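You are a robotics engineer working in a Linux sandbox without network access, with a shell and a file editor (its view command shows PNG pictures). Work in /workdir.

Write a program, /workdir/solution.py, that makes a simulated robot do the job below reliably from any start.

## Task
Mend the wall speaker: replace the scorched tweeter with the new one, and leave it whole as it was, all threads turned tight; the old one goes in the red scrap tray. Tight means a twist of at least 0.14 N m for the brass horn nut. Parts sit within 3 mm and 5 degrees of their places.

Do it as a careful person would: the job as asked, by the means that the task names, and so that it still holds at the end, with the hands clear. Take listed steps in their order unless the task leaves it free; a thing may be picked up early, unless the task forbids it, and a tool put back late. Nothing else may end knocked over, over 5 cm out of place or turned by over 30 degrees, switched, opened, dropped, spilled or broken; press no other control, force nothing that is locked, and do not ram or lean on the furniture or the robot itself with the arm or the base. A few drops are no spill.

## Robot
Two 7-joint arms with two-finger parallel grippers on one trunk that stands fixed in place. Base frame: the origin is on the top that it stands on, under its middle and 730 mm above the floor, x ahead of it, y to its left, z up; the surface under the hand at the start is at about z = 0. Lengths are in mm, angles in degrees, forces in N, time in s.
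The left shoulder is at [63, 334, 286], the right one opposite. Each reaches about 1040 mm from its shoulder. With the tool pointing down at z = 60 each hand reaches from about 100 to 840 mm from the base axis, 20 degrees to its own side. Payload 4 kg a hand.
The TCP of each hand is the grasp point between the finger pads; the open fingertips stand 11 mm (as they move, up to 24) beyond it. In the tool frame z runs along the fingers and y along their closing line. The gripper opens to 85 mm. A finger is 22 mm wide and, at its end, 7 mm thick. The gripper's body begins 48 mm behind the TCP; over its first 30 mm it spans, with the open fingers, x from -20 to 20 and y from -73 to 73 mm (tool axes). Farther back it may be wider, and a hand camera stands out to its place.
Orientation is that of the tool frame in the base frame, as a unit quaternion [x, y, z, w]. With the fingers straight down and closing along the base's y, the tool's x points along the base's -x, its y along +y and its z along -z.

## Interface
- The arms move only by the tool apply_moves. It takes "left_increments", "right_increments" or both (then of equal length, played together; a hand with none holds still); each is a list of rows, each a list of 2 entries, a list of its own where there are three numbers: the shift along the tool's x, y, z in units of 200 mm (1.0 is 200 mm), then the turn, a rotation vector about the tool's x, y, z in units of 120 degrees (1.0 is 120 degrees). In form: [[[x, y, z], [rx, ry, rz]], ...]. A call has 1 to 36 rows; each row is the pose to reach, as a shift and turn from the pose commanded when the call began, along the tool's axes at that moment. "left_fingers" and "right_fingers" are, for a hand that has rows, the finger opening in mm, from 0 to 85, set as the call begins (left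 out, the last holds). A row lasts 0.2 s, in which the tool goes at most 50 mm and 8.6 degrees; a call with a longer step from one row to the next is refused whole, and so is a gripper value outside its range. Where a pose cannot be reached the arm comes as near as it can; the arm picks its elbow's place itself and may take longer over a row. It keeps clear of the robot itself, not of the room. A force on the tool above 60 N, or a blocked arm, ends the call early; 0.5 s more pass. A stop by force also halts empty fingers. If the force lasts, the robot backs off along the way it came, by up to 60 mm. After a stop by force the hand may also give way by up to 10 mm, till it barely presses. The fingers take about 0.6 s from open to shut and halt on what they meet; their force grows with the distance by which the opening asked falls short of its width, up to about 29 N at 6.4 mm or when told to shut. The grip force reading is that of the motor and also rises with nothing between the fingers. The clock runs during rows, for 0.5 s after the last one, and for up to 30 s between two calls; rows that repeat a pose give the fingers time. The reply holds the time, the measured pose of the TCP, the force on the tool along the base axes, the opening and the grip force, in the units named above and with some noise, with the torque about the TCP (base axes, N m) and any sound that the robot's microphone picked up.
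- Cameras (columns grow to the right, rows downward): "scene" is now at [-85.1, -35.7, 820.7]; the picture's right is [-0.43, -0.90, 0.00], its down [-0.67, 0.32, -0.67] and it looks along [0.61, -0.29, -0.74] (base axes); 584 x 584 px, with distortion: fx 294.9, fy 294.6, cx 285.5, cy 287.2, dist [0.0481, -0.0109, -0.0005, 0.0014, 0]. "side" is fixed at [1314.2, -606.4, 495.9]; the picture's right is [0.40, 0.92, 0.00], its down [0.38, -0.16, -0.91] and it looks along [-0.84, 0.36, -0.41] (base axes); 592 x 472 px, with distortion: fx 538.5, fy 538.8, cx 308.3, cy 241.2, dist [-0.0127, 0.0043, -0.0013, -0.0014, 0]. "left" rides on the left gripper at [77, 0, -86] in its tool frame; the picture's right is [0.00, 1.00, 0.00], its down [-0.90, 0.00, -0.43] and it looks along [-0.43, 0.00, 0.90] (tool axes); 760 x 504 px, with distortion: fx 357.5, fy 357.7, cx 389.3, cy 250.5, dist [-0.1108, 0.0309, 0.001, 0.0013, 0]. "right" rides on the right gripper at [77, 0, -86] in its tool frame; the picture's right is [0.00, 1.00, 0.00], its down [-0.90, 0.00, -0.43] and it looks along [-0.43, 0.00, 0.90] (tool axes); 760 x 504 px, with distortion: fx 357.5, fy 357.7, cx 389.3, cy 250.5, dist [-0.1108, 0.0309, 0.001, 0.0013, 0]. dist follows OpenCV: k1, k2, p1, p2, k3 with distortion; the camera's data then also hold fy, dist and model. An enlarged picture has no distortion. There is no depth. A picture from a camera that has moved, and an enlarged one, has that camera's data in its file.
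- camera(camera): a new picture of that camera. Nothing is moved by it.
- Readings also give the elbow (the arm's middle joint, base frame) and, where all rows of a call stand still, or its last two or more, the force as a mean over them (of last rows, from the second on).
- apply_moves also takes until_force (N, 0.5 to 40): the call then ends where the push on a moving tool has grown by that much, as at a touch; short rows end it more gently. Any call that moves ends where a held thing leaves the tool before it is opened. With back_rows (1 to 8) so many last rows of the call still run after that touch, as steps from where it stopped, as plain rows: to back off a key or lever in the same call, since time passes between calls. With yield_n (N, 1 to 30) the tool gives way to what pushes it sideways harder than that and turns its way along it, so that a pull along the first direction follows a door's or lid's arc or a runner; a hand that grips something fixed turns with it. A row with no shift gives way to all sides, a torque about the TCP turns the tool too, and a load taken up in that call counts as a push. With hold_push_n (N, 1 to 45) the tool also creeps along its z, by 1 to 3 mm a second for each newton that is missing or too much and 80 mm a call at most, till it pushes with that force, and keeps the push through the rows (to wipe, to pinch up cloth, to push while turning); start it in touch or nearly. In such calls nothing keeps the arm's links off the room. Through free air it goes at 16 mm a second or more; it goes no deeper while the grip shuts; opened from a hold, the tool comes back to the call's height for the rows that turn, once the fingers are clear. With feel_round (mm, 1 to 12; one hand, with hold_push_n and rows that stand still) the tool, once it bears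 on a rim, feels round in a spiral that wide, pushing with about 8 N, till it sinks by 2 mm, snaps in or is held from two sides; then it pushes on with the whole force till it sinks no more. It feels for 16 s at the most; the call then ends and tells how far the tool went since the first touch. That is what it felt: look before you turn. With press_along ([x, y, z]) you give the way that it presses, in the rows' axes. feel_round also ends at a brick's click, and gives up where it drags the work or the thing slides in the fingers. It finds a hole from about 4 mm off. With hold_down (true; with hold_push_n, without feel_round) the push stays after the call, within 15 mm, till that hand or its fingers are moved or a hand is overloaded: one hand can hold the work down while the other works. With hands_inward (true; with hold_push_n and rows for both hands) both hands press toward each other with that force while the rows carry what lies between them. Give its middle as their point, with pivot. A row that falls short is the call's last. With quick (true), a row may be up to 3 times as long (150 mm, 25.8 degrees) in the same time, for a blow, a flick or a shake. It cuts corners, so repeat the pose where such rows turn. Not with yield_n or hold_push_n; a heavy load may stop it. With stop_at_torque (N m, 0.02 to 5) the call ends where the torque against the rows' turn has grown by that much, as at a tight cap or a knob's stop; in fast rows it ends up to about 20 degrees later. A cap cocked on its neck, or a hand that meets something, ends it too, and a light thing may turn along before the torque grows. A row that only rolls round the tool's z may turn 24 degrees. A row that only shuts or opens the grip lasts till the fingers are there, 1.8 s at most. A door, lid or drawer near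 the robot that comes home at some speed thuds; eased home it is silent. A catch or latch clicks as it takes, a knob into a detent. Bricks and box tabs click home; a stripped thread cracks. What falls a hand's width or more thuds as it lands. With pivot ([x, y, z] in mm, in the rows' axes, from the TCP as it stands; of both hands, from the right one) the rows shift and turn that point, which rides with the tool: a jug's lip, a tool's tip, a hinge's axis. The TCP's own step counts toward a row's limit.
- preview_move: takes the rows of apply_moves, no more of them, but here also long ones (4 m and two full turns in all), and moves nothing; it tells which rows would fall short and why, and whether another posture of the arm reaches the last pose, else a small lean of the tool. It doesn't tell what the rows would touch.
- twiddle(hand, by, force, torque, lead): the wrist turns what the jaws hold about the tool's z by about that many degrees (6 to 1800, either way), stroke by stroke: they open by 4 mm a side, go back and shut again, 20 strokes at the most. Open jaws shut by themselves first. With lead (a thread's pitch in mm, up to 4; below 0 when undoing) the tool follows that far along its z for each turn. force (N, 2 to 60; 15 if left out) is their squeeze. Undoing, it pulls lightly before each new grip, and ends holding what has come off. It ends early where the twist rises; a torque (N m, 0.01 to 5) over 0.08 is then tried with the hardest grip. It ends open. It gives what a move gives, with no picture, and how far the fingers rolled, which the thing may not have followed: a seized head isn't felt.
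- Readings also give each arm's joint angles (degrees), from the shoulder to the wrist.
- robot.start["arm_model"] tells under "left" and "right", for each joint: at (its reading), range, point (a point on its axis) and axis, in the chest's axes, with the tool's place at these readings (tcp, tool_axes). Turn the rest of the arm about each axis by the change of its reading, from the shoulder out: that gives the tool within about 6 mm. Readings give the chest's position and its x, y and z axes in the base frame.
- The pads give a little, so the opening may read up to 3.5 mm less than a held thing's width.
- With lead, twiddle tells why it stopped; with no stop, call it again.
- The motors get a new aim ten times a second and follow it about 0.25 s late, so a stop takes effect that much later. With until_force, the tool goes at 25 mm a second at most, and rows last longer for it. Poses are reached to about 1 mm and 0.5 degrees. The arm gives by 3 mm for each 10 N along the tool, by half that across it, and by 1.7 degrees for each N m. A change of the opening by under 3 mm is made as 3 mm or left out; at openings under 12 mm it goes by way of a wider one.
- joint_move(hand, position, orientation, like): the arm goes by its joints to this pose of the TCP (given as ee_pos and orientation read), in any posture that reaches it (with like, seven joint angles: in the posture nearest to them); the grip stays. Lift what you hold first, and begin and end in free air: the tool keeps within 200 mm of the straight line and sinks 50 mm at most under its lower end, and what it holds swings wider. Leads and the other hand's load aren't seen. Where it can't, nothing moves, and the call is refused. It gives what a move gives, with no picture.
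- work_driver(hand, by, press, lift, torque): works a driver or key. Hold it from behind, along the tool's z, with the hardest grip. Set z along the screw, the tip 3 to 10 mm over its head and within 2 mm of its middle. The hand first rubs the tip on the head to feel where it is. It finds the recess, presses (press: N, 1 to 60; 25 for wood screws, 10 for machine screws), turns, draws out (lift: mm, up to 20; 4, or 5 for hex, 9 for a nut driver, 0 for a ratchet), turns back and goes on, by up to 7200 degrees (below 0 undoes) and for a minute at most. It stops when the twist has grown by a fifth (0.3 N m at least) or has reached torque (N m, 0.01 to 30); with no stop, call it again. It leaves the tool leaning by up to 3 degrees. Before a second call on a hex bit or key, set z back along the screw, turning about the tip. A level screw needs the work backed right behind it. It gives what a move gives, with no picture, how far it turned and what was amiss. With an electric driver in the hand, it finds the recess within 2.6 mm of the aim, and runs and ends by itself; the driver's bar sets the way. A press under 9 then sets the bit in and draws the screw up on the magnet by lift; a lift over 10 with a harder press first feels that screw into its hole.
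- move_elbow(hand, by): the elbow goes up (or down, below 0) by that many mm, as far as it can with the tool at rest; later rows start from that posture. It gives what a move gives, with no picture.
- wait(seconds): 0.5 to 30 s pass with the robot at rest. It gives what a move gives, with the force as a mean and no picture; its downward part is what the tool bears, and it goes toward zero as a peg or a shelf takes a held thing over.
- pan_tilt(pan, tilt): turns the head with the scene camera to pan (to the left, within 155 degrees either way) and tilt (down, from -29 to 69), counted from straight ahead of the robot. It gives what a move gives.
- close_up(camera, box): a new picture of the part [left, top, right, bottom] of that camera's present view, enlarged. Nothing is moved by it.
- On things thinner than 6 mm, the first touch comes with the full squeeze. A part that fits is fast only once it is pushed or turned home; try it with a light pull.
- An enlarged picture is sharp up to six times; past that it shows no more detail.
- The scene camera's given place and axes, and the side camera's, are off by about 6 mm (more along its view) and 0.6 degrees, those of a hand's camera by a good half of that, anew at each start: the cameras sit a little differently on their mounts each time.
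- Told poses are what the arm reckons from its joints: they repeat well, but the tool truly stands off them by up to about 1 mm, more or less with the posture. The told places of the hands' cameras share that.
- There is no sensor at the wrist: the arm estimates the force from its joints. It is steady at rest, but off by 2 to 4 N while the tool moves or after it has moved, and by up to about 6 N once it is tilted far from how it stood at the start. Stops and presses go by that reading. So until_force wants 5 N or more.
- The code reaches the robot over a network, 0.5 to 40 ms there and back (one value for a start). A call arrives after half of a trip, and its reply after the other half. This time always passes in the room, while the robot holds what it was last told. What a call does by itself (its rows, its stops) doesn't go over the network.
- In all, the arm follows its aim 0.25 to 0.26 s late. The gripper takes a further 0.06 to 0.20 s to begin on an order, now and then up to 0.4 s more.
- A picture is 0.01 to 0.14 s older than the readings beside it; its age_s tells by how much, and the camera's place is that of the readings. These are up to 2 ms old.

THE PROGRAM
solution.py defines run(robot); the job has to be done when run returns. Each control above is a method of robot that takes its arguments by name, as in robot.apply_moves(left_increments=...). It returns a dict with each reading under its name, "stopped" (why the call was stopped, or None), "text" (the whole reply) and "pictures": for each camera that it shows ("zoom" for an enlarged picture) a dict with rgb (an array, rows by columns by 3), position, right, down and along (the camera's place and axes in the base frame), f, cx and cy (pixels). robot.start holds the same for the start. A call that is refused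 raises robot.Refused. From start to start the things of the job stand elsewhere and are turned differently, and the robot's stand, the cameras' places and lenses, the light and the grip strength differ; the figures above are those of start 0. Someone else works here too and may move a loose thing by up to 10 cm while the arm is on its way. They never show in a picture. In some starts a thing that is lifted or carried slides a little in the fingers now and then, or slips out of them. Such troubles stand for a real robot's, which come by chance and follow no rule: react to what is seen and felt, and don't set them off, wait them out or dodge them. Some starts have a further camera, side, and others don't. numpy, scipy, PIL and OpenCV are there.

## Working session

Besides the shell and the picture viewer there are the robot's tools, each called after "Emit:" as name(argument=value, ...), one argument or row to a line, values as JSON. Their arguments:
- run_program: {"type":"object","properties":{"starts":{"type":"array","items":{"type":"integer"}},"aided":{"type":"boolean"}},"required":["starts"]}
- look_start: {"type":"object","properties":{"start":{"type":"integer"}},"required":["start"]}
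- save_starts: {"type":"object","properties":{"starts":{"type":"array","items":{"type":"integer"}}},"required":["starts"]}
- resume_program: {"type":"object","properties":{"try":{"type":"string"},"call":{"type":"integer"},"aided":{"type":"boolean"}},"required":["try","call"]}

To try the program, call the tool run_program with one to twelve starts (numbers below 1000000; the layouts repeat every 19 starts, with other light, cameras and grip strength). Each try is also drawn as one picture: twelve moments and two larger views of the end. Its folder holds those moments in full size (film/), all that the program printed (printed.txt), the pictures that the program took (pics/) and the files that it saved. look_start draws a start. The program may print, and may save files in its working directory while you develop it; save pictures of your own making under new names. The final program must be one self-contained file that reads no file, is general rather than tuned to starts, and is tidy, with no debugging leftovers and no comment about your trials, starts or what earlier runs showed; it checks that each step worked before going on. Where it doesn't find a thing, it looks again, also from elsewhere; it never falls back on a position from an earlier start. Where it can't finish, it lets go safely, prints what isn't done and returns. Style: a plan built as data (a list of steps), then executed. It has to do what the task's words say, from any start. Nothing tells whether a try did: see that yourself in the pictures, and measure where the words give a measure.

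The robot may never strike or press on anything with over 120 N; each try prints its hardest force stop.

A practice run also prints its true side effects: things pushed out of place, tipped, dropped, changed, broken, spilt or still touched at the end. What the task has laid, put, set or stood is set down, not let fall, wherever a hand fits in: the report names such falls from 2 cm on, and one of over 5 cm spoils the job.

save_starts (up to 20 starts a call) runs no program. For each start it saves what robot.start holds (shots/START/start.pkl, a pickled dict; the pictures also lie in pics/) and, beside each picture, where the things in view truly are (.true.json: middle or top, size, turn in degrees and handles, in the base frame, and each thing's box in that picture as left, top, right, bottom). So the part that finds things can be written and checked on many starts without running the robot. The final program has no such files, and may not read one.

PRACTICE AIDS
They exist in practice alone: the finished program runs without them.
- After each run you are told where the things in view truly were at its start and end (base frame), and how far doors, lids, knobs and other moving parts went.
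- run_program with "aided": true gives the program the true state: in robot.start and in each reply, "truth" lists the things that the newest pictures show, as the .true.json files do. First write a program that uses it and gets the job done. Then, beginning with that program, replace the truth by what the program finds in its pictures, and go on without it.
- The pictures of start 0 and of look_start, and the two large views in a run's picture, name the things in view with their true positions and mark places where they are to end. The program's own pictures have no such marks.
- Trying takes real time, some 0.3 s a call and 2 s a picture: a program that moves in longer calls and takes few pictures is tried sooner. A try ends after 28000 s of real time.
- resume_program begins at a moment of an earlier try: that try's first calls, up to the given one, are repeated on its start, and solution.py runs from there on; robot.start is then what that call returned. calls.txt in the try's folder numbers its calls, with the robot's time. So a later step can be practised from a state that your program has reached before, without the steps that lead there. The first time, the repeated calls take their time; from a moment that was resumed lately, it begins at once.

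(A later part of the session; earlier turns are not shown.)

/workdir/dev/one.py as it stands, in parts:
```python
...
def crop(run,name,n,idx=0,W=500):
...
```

```bash
cd /workdir; cmp solution.py solution_056_clean.py && echo same; ls runs | tail -13; ls runs/057_start500; ls runs/057_start500/film; for r in runs/057_*; do echo $r $(cat $r/printed.txt | tr '\n' '|'); done; grep -n twiddle runs/057_start500/calls.txt | head -20; python - <<'X'
from PIL import Image, ImageDraw
import glob
fs=sorted(glob.glob('/workdir/runs/057_*/film.png'))
W,H=480,318
S=Image.new('RGB',(W*4,H*3))
for i,f in enumerate(fs):
    im=Image.open(f).convert('RGB'); w,h=im.size
    c=im.crop((w//2+15,600,w-15,h)).resize((W,H))
    ImageDraw.Draw(c).text((4,4),f.split('/')[-2],fill='white')
    S.paste(c,(i%4*W,i//4*H))
S.save('/workdir/pics/ends_057.png')
X
```

```text
same
056_start433
057_start500
057_start501
057_start502
057_start503
057_start504
057_start505
057_start506
057_start507
057_start508
057_start509
057_start510
057_start511
calls.txt
film
film.png
pics
printed.txt
solution.py
00_0s.png
01_37s.png
02_66s.png
03_93s.png
04_113s.png
05_266s.png
06_438s.png
07_619s.png
08_727s.png
09_937s.png
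10_1106s.png
11_1299s.png
runs/057_start500 The speaker is mended.|
runs/057_start501 lay aside guard: the part has slipped from the fingers|The speaker is mended.|
runs/057_start502 The speaker is mended.|
runs/057_start503 The speaker is mended.|
runs/057_start504 The speaker is mended.|
runs/057_start505 The speaker is mended.|
runs/057_start506 The speaker is mended.|
runs/057_start507 The speaker is mended.|
runs/057_start508 The speaker is mended.|
runs/057_start509 The speaker is mended.|
runs/057_start510 The speaker is mended.|
runs/057_start511 The speaker is mended.|
53:53 184.4 s twiddle
61:61 266.1 s twiddle
69:69 332.4 s twiddle
97:97 437.8 s twiddle
105:105 521.8 s twiddle
113:113 588.0 s twiddle
297:297 878.7 s twiddle
299:299 937.1 s twiddle
301:301 995.5 s twiddle
303:303 1010.4 s twiddle
305:305 1022.6 s twiddle
329:329 1105.6 s twiddle
331:331 1163.5 s twiddle
333:333 1221.7 s twiddle
335:335 1236.7 s twiddle
337:337 1248.9 s twiddle
```

View /workdir/pics/ends_057.png

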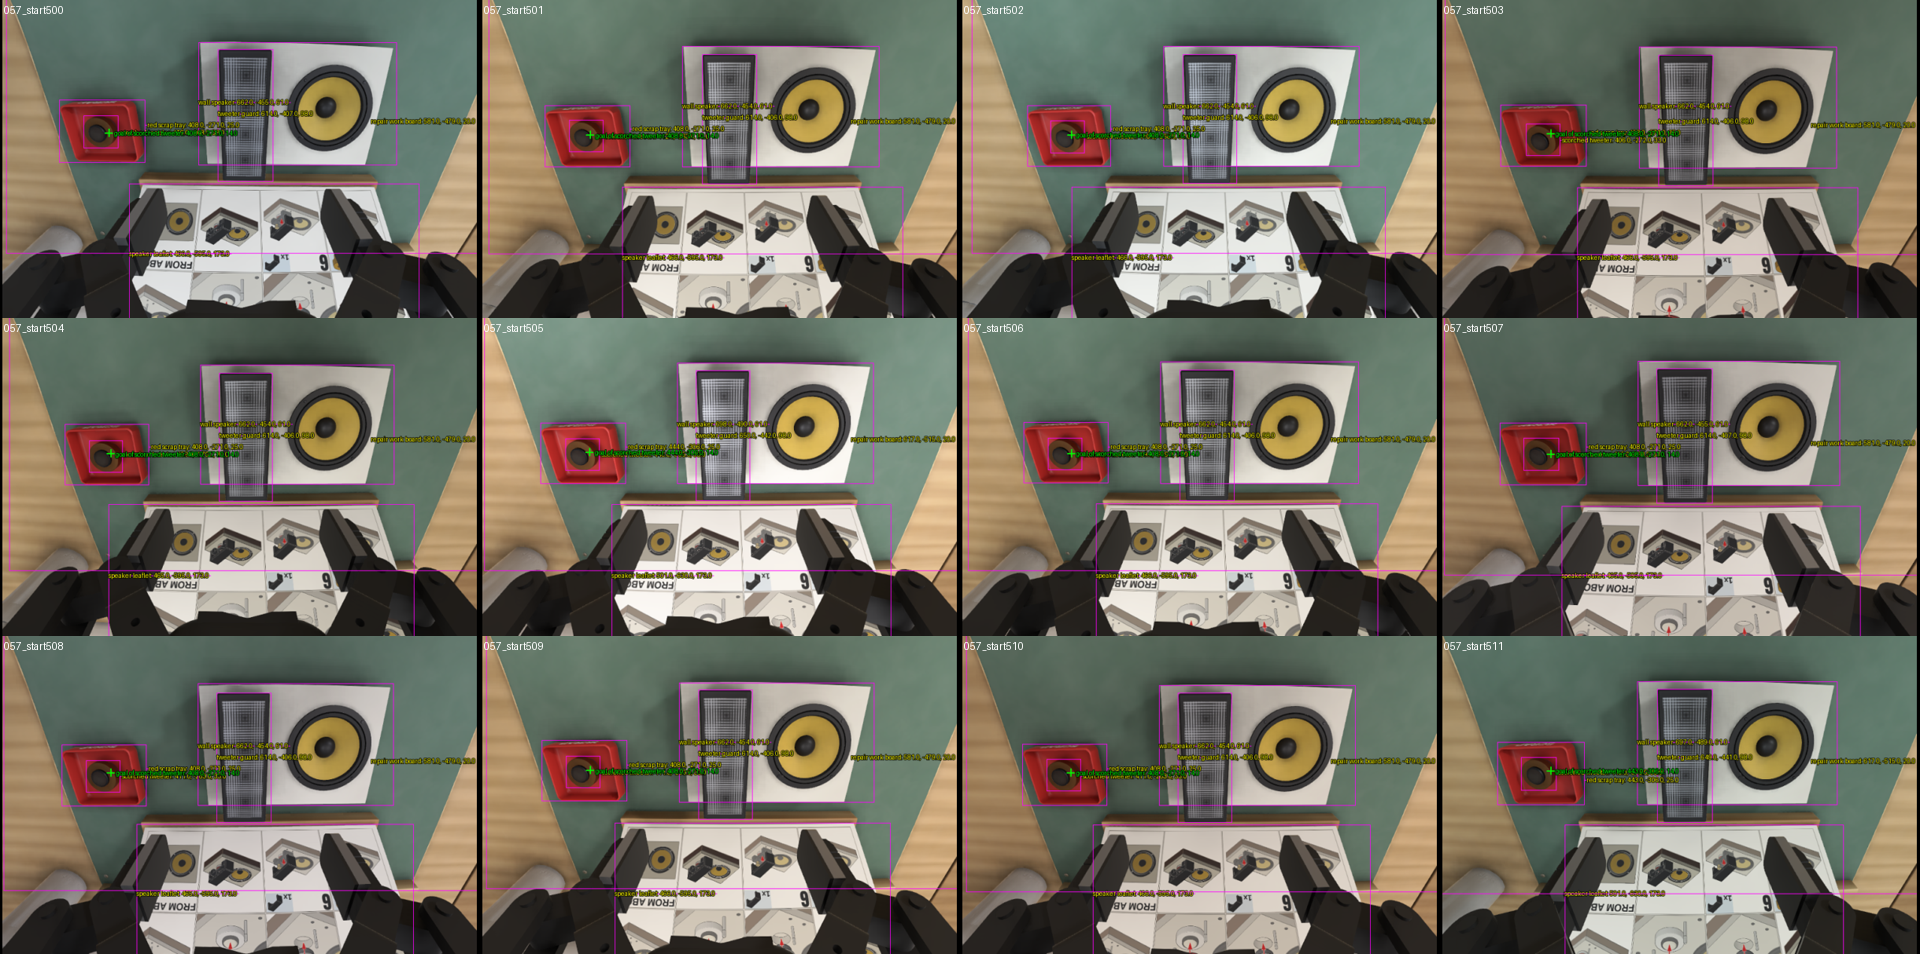

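Emit:
run_program(
  starts=[512,513,514,515,516,517,518],
)

```text
start 512: the simulator could not run this start; take another

start 513: the program ran to its end; ended at 1272 s after 354 calls; force stops 0; side effects: none; picture: runs/058_start513/film.png
truly, at the start (base frame, mm): new tweeter middle [801.0, -387.0, 29.0], turned 81.0 degrees; tweeter spacer ring middle [615.0, -406.0, 88.0], turned 135.0 degrees; horn plate middle [615.0, -406.0, 90.0], turned 135.0 degrees; brass horn nut middle [649.0, -372.0, 110.0], turned 135.0 degrees; brass horn nut middle [581.0, -440.0, 110.0], turned 135.0 degrees; tweeter guard middle [615.0, -406.0, 98.0], turned 135.0 degrees; scorched tweeter middle [615.0, -406.0, 73.0], turned 135.0 degrees; horn scrap top [408.0, -271.0, 14.0], turned 135.0 degrees; speaker leaflet middle [466.0, -595.0, 173.0], turned 135.0 degrees; repair work board middle [581.0, -479.0, 20.0], turned 135.0 degrees; wall speaker middle [663.0, -454.0, 61.0], turned 135.0 degrees; red scrap tray middle [408.0, -271.0, 25.0], turned 135.0 degrees
truly, at the end (base frame, mm): new tweeter middle [613.0, -406.0, 73.0], turned 95.0 degrees; tweeter spacer ring middle [614.0, -406.0, 88.0], turned 135.0 degrees; horn plate middle [614.0, -406.0, 90.0], turned 135.0 degrees; brass horn nut middle [647.0, -372.0, 110.0], turned 17.0 degrees; brass horn nut middle [580.0, -440.0, 110.0], turned -2.0 degrees; tweeter guard middle [613.0, -406.0, 98.0], turned 136.0 degrees; scorched tweeter middle [409.0, -270.0, 33.0], turned 132.0 degrees; horn scrap top [408.0, -271.0, 14.0], turned 135.0 degrees; wall speaker middle [662.0, -454.0, 61.0], turned 135.0 degrees; speaker leaflet middle [466.0, -595.0, 173.0], turned 135.0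 degrees; repair work board middle [581.0, -479.0, 20.0], turned 135.0 degrees; red scrap tray middle [408.0, -271.0, 25.0], turned 135.0 degrees; clip microphone box middle [444.0, 484.0, 16.0], turned 49.0 degrees; direct box middle [373.0, 540.0, 18.0], turned 42.0 degrees
The speaker is mended.

start 514: the program ran to its end; ended at 1291 s after 363 calls; force stops 0; side effects: none; picture: runs/058_start514/film.png
truly, at the start (base frame, mm): new tweeter middle [898.0, -623.0, 29.0], turned -169.0 degrees; tweeter spacer ring middle [615.0, -406.0, 88.0], turned 135.0 degrees; horn plate middle [615.0, -406.0, 90.0], turned 135.0 degrees; brass horn nut middle [649.0, -372.0, 110.0], turned 135.0 degrees; brass horn nut middle [581.0, -440.0, 110.0], turned 135.0 degrees; tweeter guard middle [615.0, -406.0, 98.0], turned 135.0 degrees; scorched tweeter middle [615.0, -406.0, 73.0], turned 135.0 degrees; horn scrap top [408.0, -271.0, 14.0], turned 135.0 degrees; speaker leaflet middle [466.0, -595.0, 173.0], turned 135.0 degrees; repair work board middle [581.0, -479.0, 20.0], turned 135.0 degrees; wall speaker middle [663.0, -454.0, 61.0], turned 135.0 degrees; red scrap tray middle [408.0, -271.0, 25.0], turned 135.0 degrees
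truly, at the end (base frame, mm): new tweeter middle [615.0, -407.0, 73.0], turned -126.0 degrees; tweeter spacer ring middle [614.0, -407.0, 88.0], turned 158.0 degrees; horn plate middle [614.0, -408.0, 90.0], turned 135.0 degrees; brass horn nut middle [648.0, -372.0, 110.0], turned 64.0 degrees; brass horn nut middle [580.0, -440.0, 110.0], turned 9.0 degrees; tweeter guard middle [614.0, -406.0, 98.0], turned 135.0 degrees; scorched tweeter middle [412.0, -268.0, 33.0], turned 135.0 degrees; horn scrap top [408.0, -271.0, 14.0], turned 135.0 degrees; wall speaker middle [662.0, -454.0, 61.0], turned 135.0 degrees; speaker leaflet middle [466.0, -595.0, 173.0], turned 135.0 degrees; repair work board middle [581.0, -479.0, 20.0], turned 135.0 degrees; red scrap tray middle [408.0, -271.0, 25.0], turned 135.0 degrees; clip microphone box middle [444.0, 484.0, 16.0], turned 49.0 degrees; direct box middle [373.0, 540.0, 18.0], turned 42.0 degrees
The speaker is mended.

start 515: the program ran to its end; ended at 1538 s after 468 calls; force stops 0; side effects: none; picture: runs/058_start515/film.png
truly, at the start (base frame, mm): new tweeter middle [909.0, -658.0, 29.0], turned 5.0 degrees; tweeter spacer ring middle [614.0, -407.0, 88.0], turned 135.0 degrees; horn plate middle [614.0, -407.0, 90.0], turned 135.0 degrees; brass horn nut middle [648.0, -373.0, 110.0], turned 135.0 degrees; brass horn nut middle [581.0, -441.0, 110.0], turned 135.0 degrees; tweeter guard middle [614.0, -407.0, 98.0], turned 135.0 degrees; scorched tweeter middle [614.0, -407.0, 73.0], turned 135.0 degrees; horn scrap top [408.0, -271.0, 14.0], turned 135.0 degrees; speaker leaflet middle [465.0, -595.0, 173.0], turned 135.0 degrees; repair work board middle [581.0, -479.0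, 20.0], turned 135.0 degrees; wall speaker middle [663.0, -455.0, 61.0], turned 135.0 degrees; red scrap tray middle [408.0, -271.0, 25.0], turned 135.0 degrees
truly, at the end (base frame, mm): new tweeter middle [614.0, -407.0, 73.0], turned 93.0 degrees; tweeter spacer ring middle [614.0, -405.0, 88.0], turned 150.0 degrees; horn plate middle [614.0, -407.0, 90.0], turned 135.0 degrees; brass horn nut middle [647.0, -372.0, 110.0], turned 67.0 degrees; brass horn nut middle [580.0, -440.0, 110.0], turned 12.0 degrees; tweeter guard middle [614.0, -406.0, 98.0], turned 135.0 degrees; scorched tweeter middle [410.0, -268.0, 33.0], turned 135.0 degrees; horn scrap top [408.0, -271.0, 14.0], turned 135.0 degrees; wall speaker middle [662.0, -454.0, 61.0], turned 135.0 degrees; speaker leaflet middle [466.0, -595.0, 173.0], turned 135.0 degrees; repair work board middle [581.0, -479.0, 20.0], turned 135.0 degrees; red scrap tray middle [408.0, -271.0, 25.0], turned 135.0 degrees; clip microphone box middle [444.0, 484.0, 16.0], turned 49.0 degrees; direct box middle [373.0, 540.0, 18.0], turned 42.0 degrees
fit part new tweeter: the part has slipped from the fingers
fit part new tweeter: the part has slipped from the fingers
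The speaker is mended.

start 516: the program ran to its end; ended at 1293 s after 365 calls; force stops 0; side effects: none; picture: runs/058_start516/film.png
truly, at the start (base frame, mm): new tweeter middle [765.0, -603.0, 29.0], turned 23.0 degrees; tweeter spacer ring middle [615.0, -406.0, 88.0], turned 135.0 degrees; horn plate middle [615.0, -406.0, 90.0], turned 135.0 degrees; brass horn nut middle [649.0, -372.0, 110.0], turned 135.0 degrees; brass horn nut middle [581.0, -440.0, 110.0], turned 135.0 degrees; tweeter guard middle [615.0, -406.0, 98.0], turned 135.0 degrees; scorched tweeter middle [615.0, -406.0, 73.0], turned 135.0 degrees; horn scrap top [408.0, -271.0, 14.0], turned 135.0 degrees; speaker leaflet middle [466.0, -595.0, 173.0], turned 135.0 degrees; red scrap tray middle [408.0, -271.0, 25.0], turned 135.0 degrees; repair work board middle [581.0, -479.0, 20.0], turned 135.0 degrees; wall speaker middle [663.0, -454.0, 61.0], turned 135.0 degrees
truly, at the end (base frame, mm): new tweeter middle [615.0, -406.0, 73.0], turned 113.0 degrees; tweeter spacer ring middle [615.0, -406.0, 88.0], turned 135.0 degrees; horn plate middle [615.0, -406.0, 90.0], turned 135.0 degrees; brass horn nut middle [648.0, -372.0, 110.0], turned 67.0 degrees; brass horn nut middle [580.0, -440.0, 110.0], turned 90.0 degrees; tweeter guard middle [614.0, -406.0, 98.0], turned 135.0 degrees; scorched tweeter middle [409.0, -270.0, 33.0], turned 135.0 degrees; horn scrap top [408.0, -271.0, 14.0], turned 135.0 degrees; wall speaker middle [662.0, -454.0, 61.0], turned 135.0 degrees; speaker leaflet middle [466.0, -595.0, 173.0], turned 135.0 degrees; repair work board middle [581.0, -479.0, 20.0], turned 135.0 degrees; red scrap tray middle [408.0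, -271.0, 25.0], turned 135.0 degrees; clip microphone box middle [444.0, 484.0, 16.0], turned 49.0 degrees; direct box middle [373.0, 540.0, 18.0], turned 42.0 degrees
The speaker is mended.

start 517: the program ran to its end; ended at 1287 s after 364 calls; force stops 0; side effects: none; picture: runs/058_start517/film.png
truly, at the start (base frame, mm): new tweeter middle [879.0, -543.0, 29.0], turned 100.0 degrees; tweeter spacer ring middle [615.0, -406.0, 88.0], turned 135.0 degrees; horn plate middle [615.0, -406.0, 90.0], turned 135.0 degrees; brass horn nut middle [649.0, -372.0, 110.0], turned 135.0 degrees; brass horn nut middle [581.0, -440.0, 110.0], turned 135.0 degrees; tweeter guard middle [615.0, -406.0, 98.0], turned 135.0 degrees; scorched tweeter middle [615.0, -406.0, 73.0], turned 135.0 degrees; horn scrap top [408.0, -271.0, 14.0], turned 135.0 degrees; speaker leaflet middle [466.0, -595.0, 173.0], turned 135.0 degrees; repair work board middle [581.0, -479.0, 20.0], turned 135.0 degrees; wall speaker middle [663.0, -454.0, 61.0], turned 135.0 degrees; red scrap tray middle [408.0, -271.0, 25.0], turned 135.0 degrees
truly, at the end (base frame, mm): new tweeter middle [614.0, -406.0, 73.0], turned 145.0 degrees; tweeter spacer ring middle [614.0, -405.0, 88.0], turned 105.0 degrees; horn plate middle [615.0, -407.0, 90.0], turned 135.0 degrees; brass horn nut middle [648.0, -372.0, 110.0], turned 19.0 degrees; brass horn nut middle [580.0, -440.0, 110.0], turned 16.0 degrees; tweeter guard middle [614.0, -406.0, 98.0], turned 135.0 degrees; scorched tweeter middle [411.0, -268.0, 33.0], turned 135.0 degrees; horn scrap top [408.0, -271.0, 14.0], turned 135.0 degrees; wall speaker middle [662.0, -454.0, 61.0], turned 135.0 degrees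; speaker leaflet middle [466.0, -595.0, 173.0], turned 135.0 degrees; repair work board middle [581.0, -479.0, 20.0], turned 135.0 degrees; red scrap tray middle [408.0, -271.0, 25.0], turned 135.0 degrees; clip microphone box middle [444.0, 484.0, 16.0], turned 49.0 degrees; direct box middle [373.0, 540.0, 18.0], turned 42.0 degrees
The speaker is mended.

start 518: the program ran to its end; ended at 1291 s after 360 calls; force stops 0; side effects: none; picture: runs/058_start518/film.png
truly, at the start (base frame, mm): new tweeter middle [754.0, -341.0, 29.0], turned -160.0 degrees; tweeter spacer ring middle [615.0, -406.0, 88.0], turned 135.0 degrees; horn plate middle [615.0, -406.0, 90.0], turned 135.0 degrees; brass horn nut middle [649.0, -372.0, 110.0], turned 135.0 degrees; brass horn nut middle [581.0, -440.0, 110.0], turned 135.0 degrees; tweeter guard middle [615.0, -406.0, 98.0], turned 135.0 degrees; scorched tweeter middle [615.0, -406.0, 73.0], turned 135.0 degrees; horn scrap top [408.0, -271.0, 14.0], turned 135.0 degrees; speaker leaflet middle [466.0, -595.0, 173.0], turned 135.0 degrees; repair work board middle [581.0, -479.0, 20.0], turned 135.0 degrees; wall speaker middle [663.0, -454.0, 61.0], turned 135.0 degrees; red scrap tray middle [408.0, -271.0, 25.0], turned 135.0 degrees
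truly, at the end (base frame, mm): new tweeter middle [614.0, -406.0, 73.0], turned -160.0 degrees; tweeter spacer ring middle [614.0, -406.0, 88.0], turned 106.0 degrees; horn plate middle [614.0, -406.0, 90.0], turned 135.0 degrees; brass horn nut middle [648.0, -372.0, 110.0], turned 69.0 degrees; brass horn nut middle [580.0, -440.0, 110.0], turned 67.0 degrees; tweeter guard middle [614.0, -406.0, 98.0], turned 135.0 degrees; scorched tweeter middle [411.0, -268.0, 33.0], turned 135.0 degrees; horn scrap top [408.0, -271.0, 14.0], turned 135.0 degrees; wall speaker middle [662.0, -454.0, 61.0], turned 135.0 degrees; speaker leaflet middle [466.0, -595.0, 173.0], turned 135.0 degrees; repair work board middle [581.0, -479.0, 20.0], turned 135.0 degrees; red scrap tray middle [408.0, -271.0, 25.0], turned 135.0 degrees; clip microphone box middle [444.0, 484.0, 16.0], turned 49.0 degrees
The speaker is mended.
```

```bash
cd /workdir; sed -n 22,75p runs/057_start501/calls.txt | tr '\n' ';'; echo; ls runs/057_start501/pics | grep png | head -30 | tr '\n' ' '; cat dev/sheet.py
```

```text
22 74.7 s apply_moves;23 74.7 s camera;24 76.4 s apply_moves;25 76.4 s camera;26 77.7 s apply_moves;27 80.6 s apply_moves;28 80.6 s camera;29 82.4 s apply_moves;30 82.4 s camera;31 84.8 s apply_moves;32 86.8 s apply_moves;33 90.9 s apply_moves;34 92.2 s apply_moves;35 93.7 s wait;36 94.8 s apply_moves;37 96.2 s apply_moves;38 97.5 s apply_moves;39 100.4 s apply_moves;40 100.4 s camera;41 103.1 s apply_moves;42 103.1 s camera;43 105.1 s apply_moves;44 105.1 s camera;45 117.0 s apply_moves;46 117.0 s close_up;47 118.8 s apply_moves;48 118.8 s close_up;49 134.8 s apply_moves;50 134.9 s camera;51 136.6 s apply_moves;52 136.7 s camera;53 138.0 s apply_moves;54 141.0 s apply_moves;55 141.0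 s camera;56 142.5 s apply_moves;57 142.6 s camera;58 144.6 s apply_moves;59 146.5 s apply_moves;60 150.0 s apply_moves;61 150.0 s camera;62 151.9 s apply_moves;63 151.9 s camera;64 152.6 s apply_moves;65 154.9 s apply_moves;66 156.0 s apply_moves;67 157.1 s apply_moves;68 158.4 s apply_moves;69 159.7 s apply_moves;70 159.8 s camera;71 162.0 s apply_moves;72 162.0 s camera;73 163.7 s apply_moves;74 163.7 s camera;75 165.0 s apply_moves;
000_left.png 000_right.png 000_scene.png 000_side.png 008_right.png 011_right.png 013_right.png 017_right.png 021_right.png 025_right.png 028_right.png 030_right.png 033_right.png 036_right.png 039_right.png 051_right.png 054_right.png 056_right.png 059_zoom.png 061_zoom.png 064_right.png 066_right.png 069_right.png 072_right.png 076_right.png 079_right.png 086_right.png 089_right.png 091_right.png 094_right.png import sys,glob,cv2,numpy as np,json
run=sys.argv[1]; ims=[]
for n in sys.argv[2].split(','):
    f=glob.glob(f'/workdir/runs/{run}/pics/{int(n):03d}_*.png')[0]
    im=(255*(cv2.imread(f)/255.)**.8).astype(np.uint8); im=cv2.resize(im,(608,403),interpolation=cv2.INTER_AREA)
    cv2.putText(im,n,(5,20),0,.7,(0,255,255),2); ims.append(im); print(n,np.round(json.load(open(f[:-3]+'json'))['position']))
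while len(ims)%3: ims.append(ims[0]*0)
cv2.imwrite('/workdir/pics/ov.png',np.vstack([np.hstack(ims[i:i+3]) for i in range(0,len(ims),3)]))
```

```bash
cd /workdir; python dev/sheet.py 057_start501 39,51,54,56,59,61 >/dev/null; cp pics/ov.png pics/slip501.png; grep -n wait runs/058_start515/calls.txt; python - <<'X'
from PIL import Image, ImageDraw
import glob
fs=sorted(glob.glob('/workdir/runs/058_*/film.png'))
W,H=480,318
S=Image.new('RGB',(W*3,H*2))
for i,f in enumerate(fs):
    im=Image.open(f).convert('RGB'); w,h=im.size
    c=im.crop((w//2+15,600,w-15,h)).resize((W,H))
    ImageDraw.Draw(c).text((4,4),f.split('/')[-2],fill='white')
    S.paste(c,(i%3*W,i//3*H))
S.save('/workdir/pics/ends_058.png')
import re
calls=[l.split() for l in open('/workdir/runs/058_start515/calls.txt') if l[0].isdigit()]
pics=sorted(glob.glob('/workdir/runs/058_start515/pics/*.png'))[4:]
looks=[c for c in calls if c[-1] in('camera','close_up')]
print(len(pics),len(looks))
print([(c[0],p.split('/')[-1][:3]) for c,p in zip(looks,pics) if 200<int(c[0])<340])
X
```

```text
205:205 711.0 s wait
263:263 846.6 s wait
129 129
[('201', '225'), ('210', '235'), ('212', '237'), ('214', '239'), ('216', '241'), ('218', '243'), ('220', '246'), ('222', '248'), ('225', '251'), ('227', '253'), ('232', '258'), ('234', '260'), ('243', '269'), ('245', '271'), ('247', '274'), ('249', '276'), ('253', '280'), ('255', '282'), ('258', '285'), ('260', '287'), ('270', '298'), ('272', '300'), ('274', '302'), ('276', '304'), ('278', '306'), ('280', '308'), ('282', '310'), ('285', '313'), ('287', '316'), ('292', '321'), ('294', '323'), ('304', '333'), ('306', '335'), ('308', '338'), ('310', '340'), ('312', '342'), ('314', '344'), ('317', '347'), ('319', '349'), ('324', '354'), ('325', '355'), ('334', '364'), ('336', '366'),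 ('338', '368')]
```

View /workdir/pics/ends_058.png

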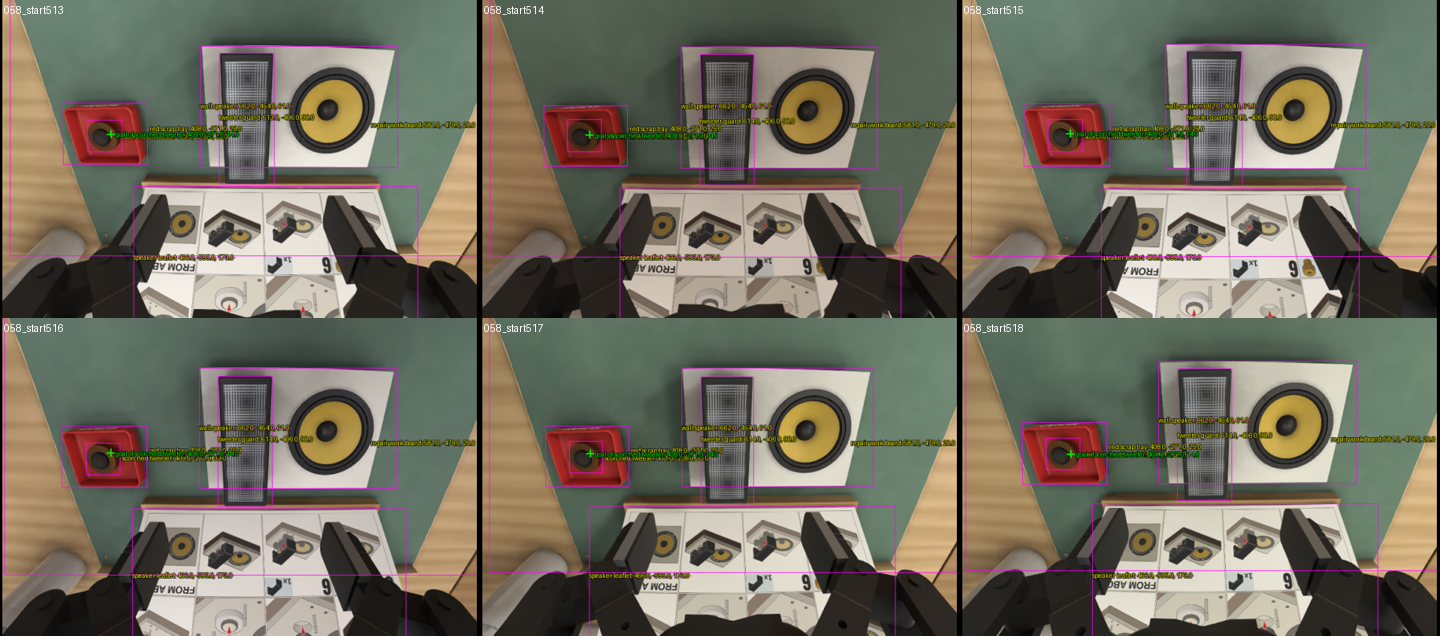

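View /workdir/pics/slip501.png

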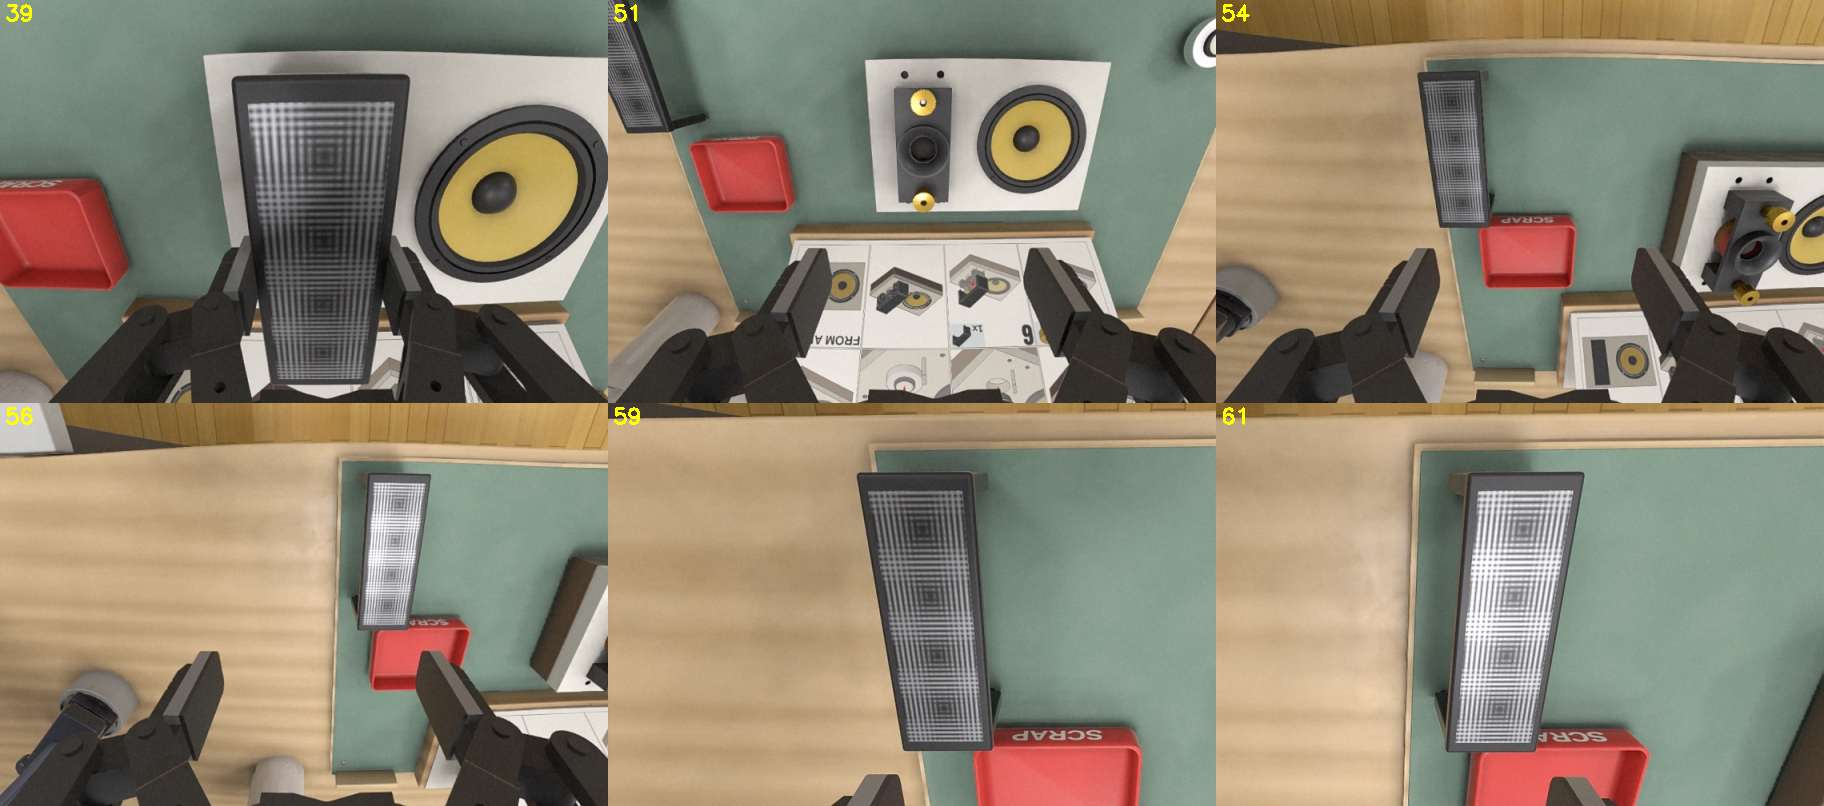

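```bash
cd /workdir; python dev/sheet.py 058_start515 225,237,241,287,300,304 >/dev/null; cmp solution.py runs/058_start515/solution.py && cmp solution.py runs/057_start500/solution.py && echo "solution.py is the tested file"; grep -h 'twidd' runs/056_start433/log.txt | tail -3 | cut -c1-330
```

```text
solution.py is the tested file
  c410 t1349 twidd r [-0.2 48.3 136.1 y89.5 t-0.5 0.4] o31.1 F [-1.6, 1.2, -1.6] q3 34 q5 -26 q7 -102 {'by': 720, 'lead': 1.0, 'force': 20, 'torque': 0.25}  fingers rolled: 720.0 strokes: 5
  c412 t1407 twidd r [-0.2 48.4 134.1 y89.3 t-0.1 0.5] o31.1 F [-1.3, -0.6, -3.0] q3 33 q5 -25 q7 -103 {'by': 720, 'lead': 1.0, 'force': 20, 'torque': 0.25}  fingers rolled: 720.0 strokes: 5
  c414 t1420 twidd r [-0.0 48.2 133.9 y56.9 t-0.2 -0.0] o31.1 F [-0.1, -1.5, -1.9] q3 42 q5 -31 q7 -131 {'by': 720, 'lead': 1.0, 'force': 20, 'torque': 0.25} STOP the twist at the wrist rose to the torque asked for fingers rolled: 22.0 strokes: 2
```

View /workdir/pics/ov.png

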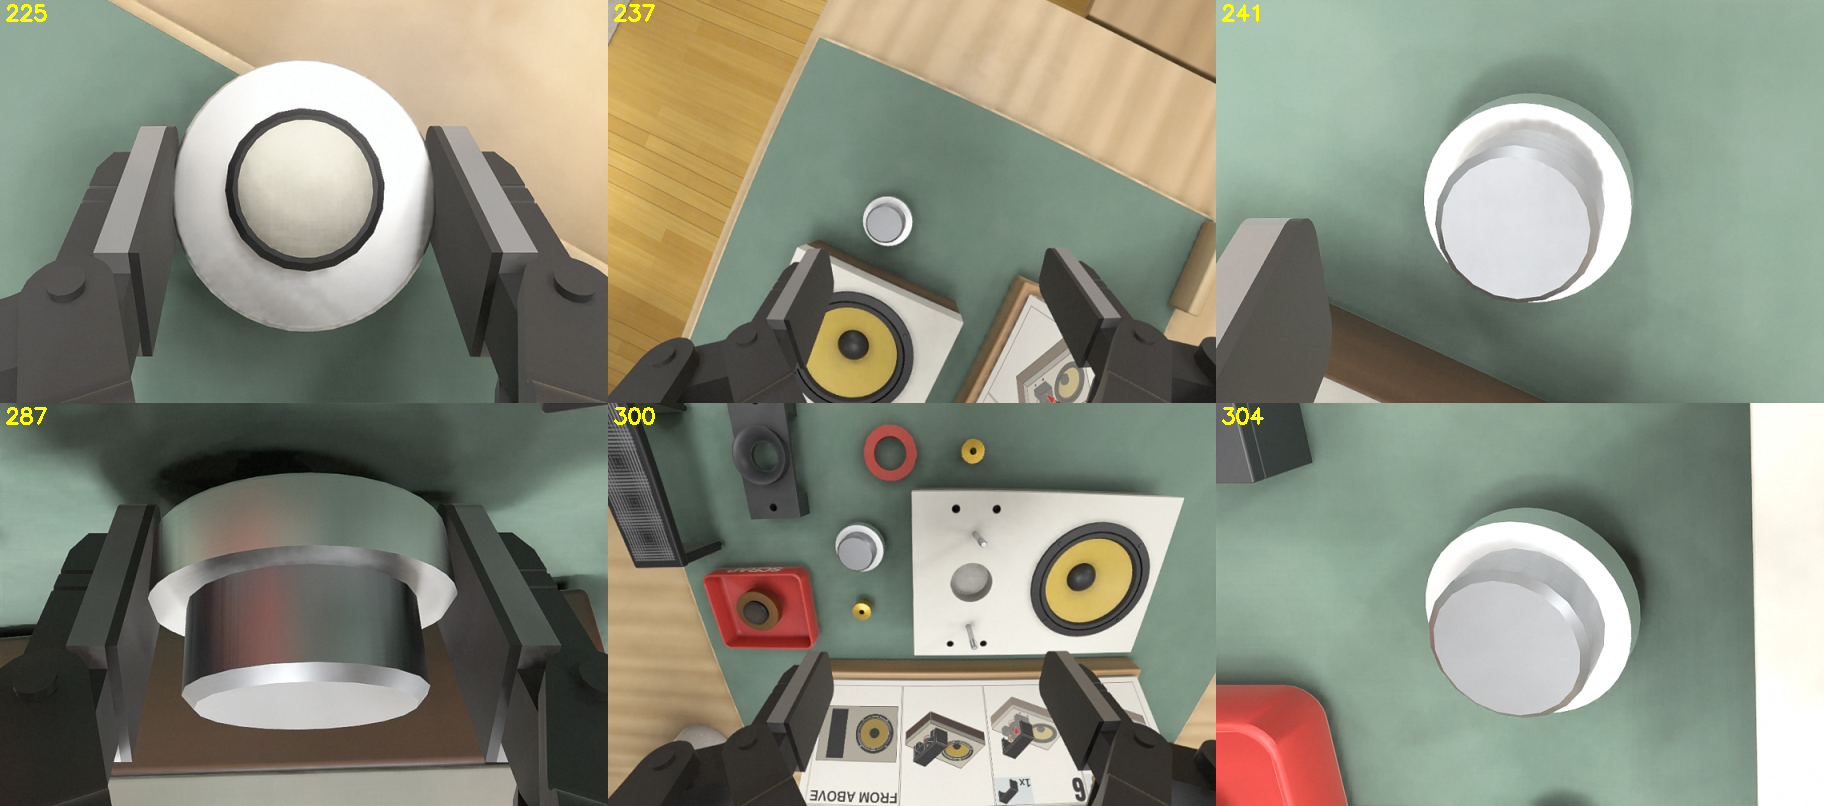

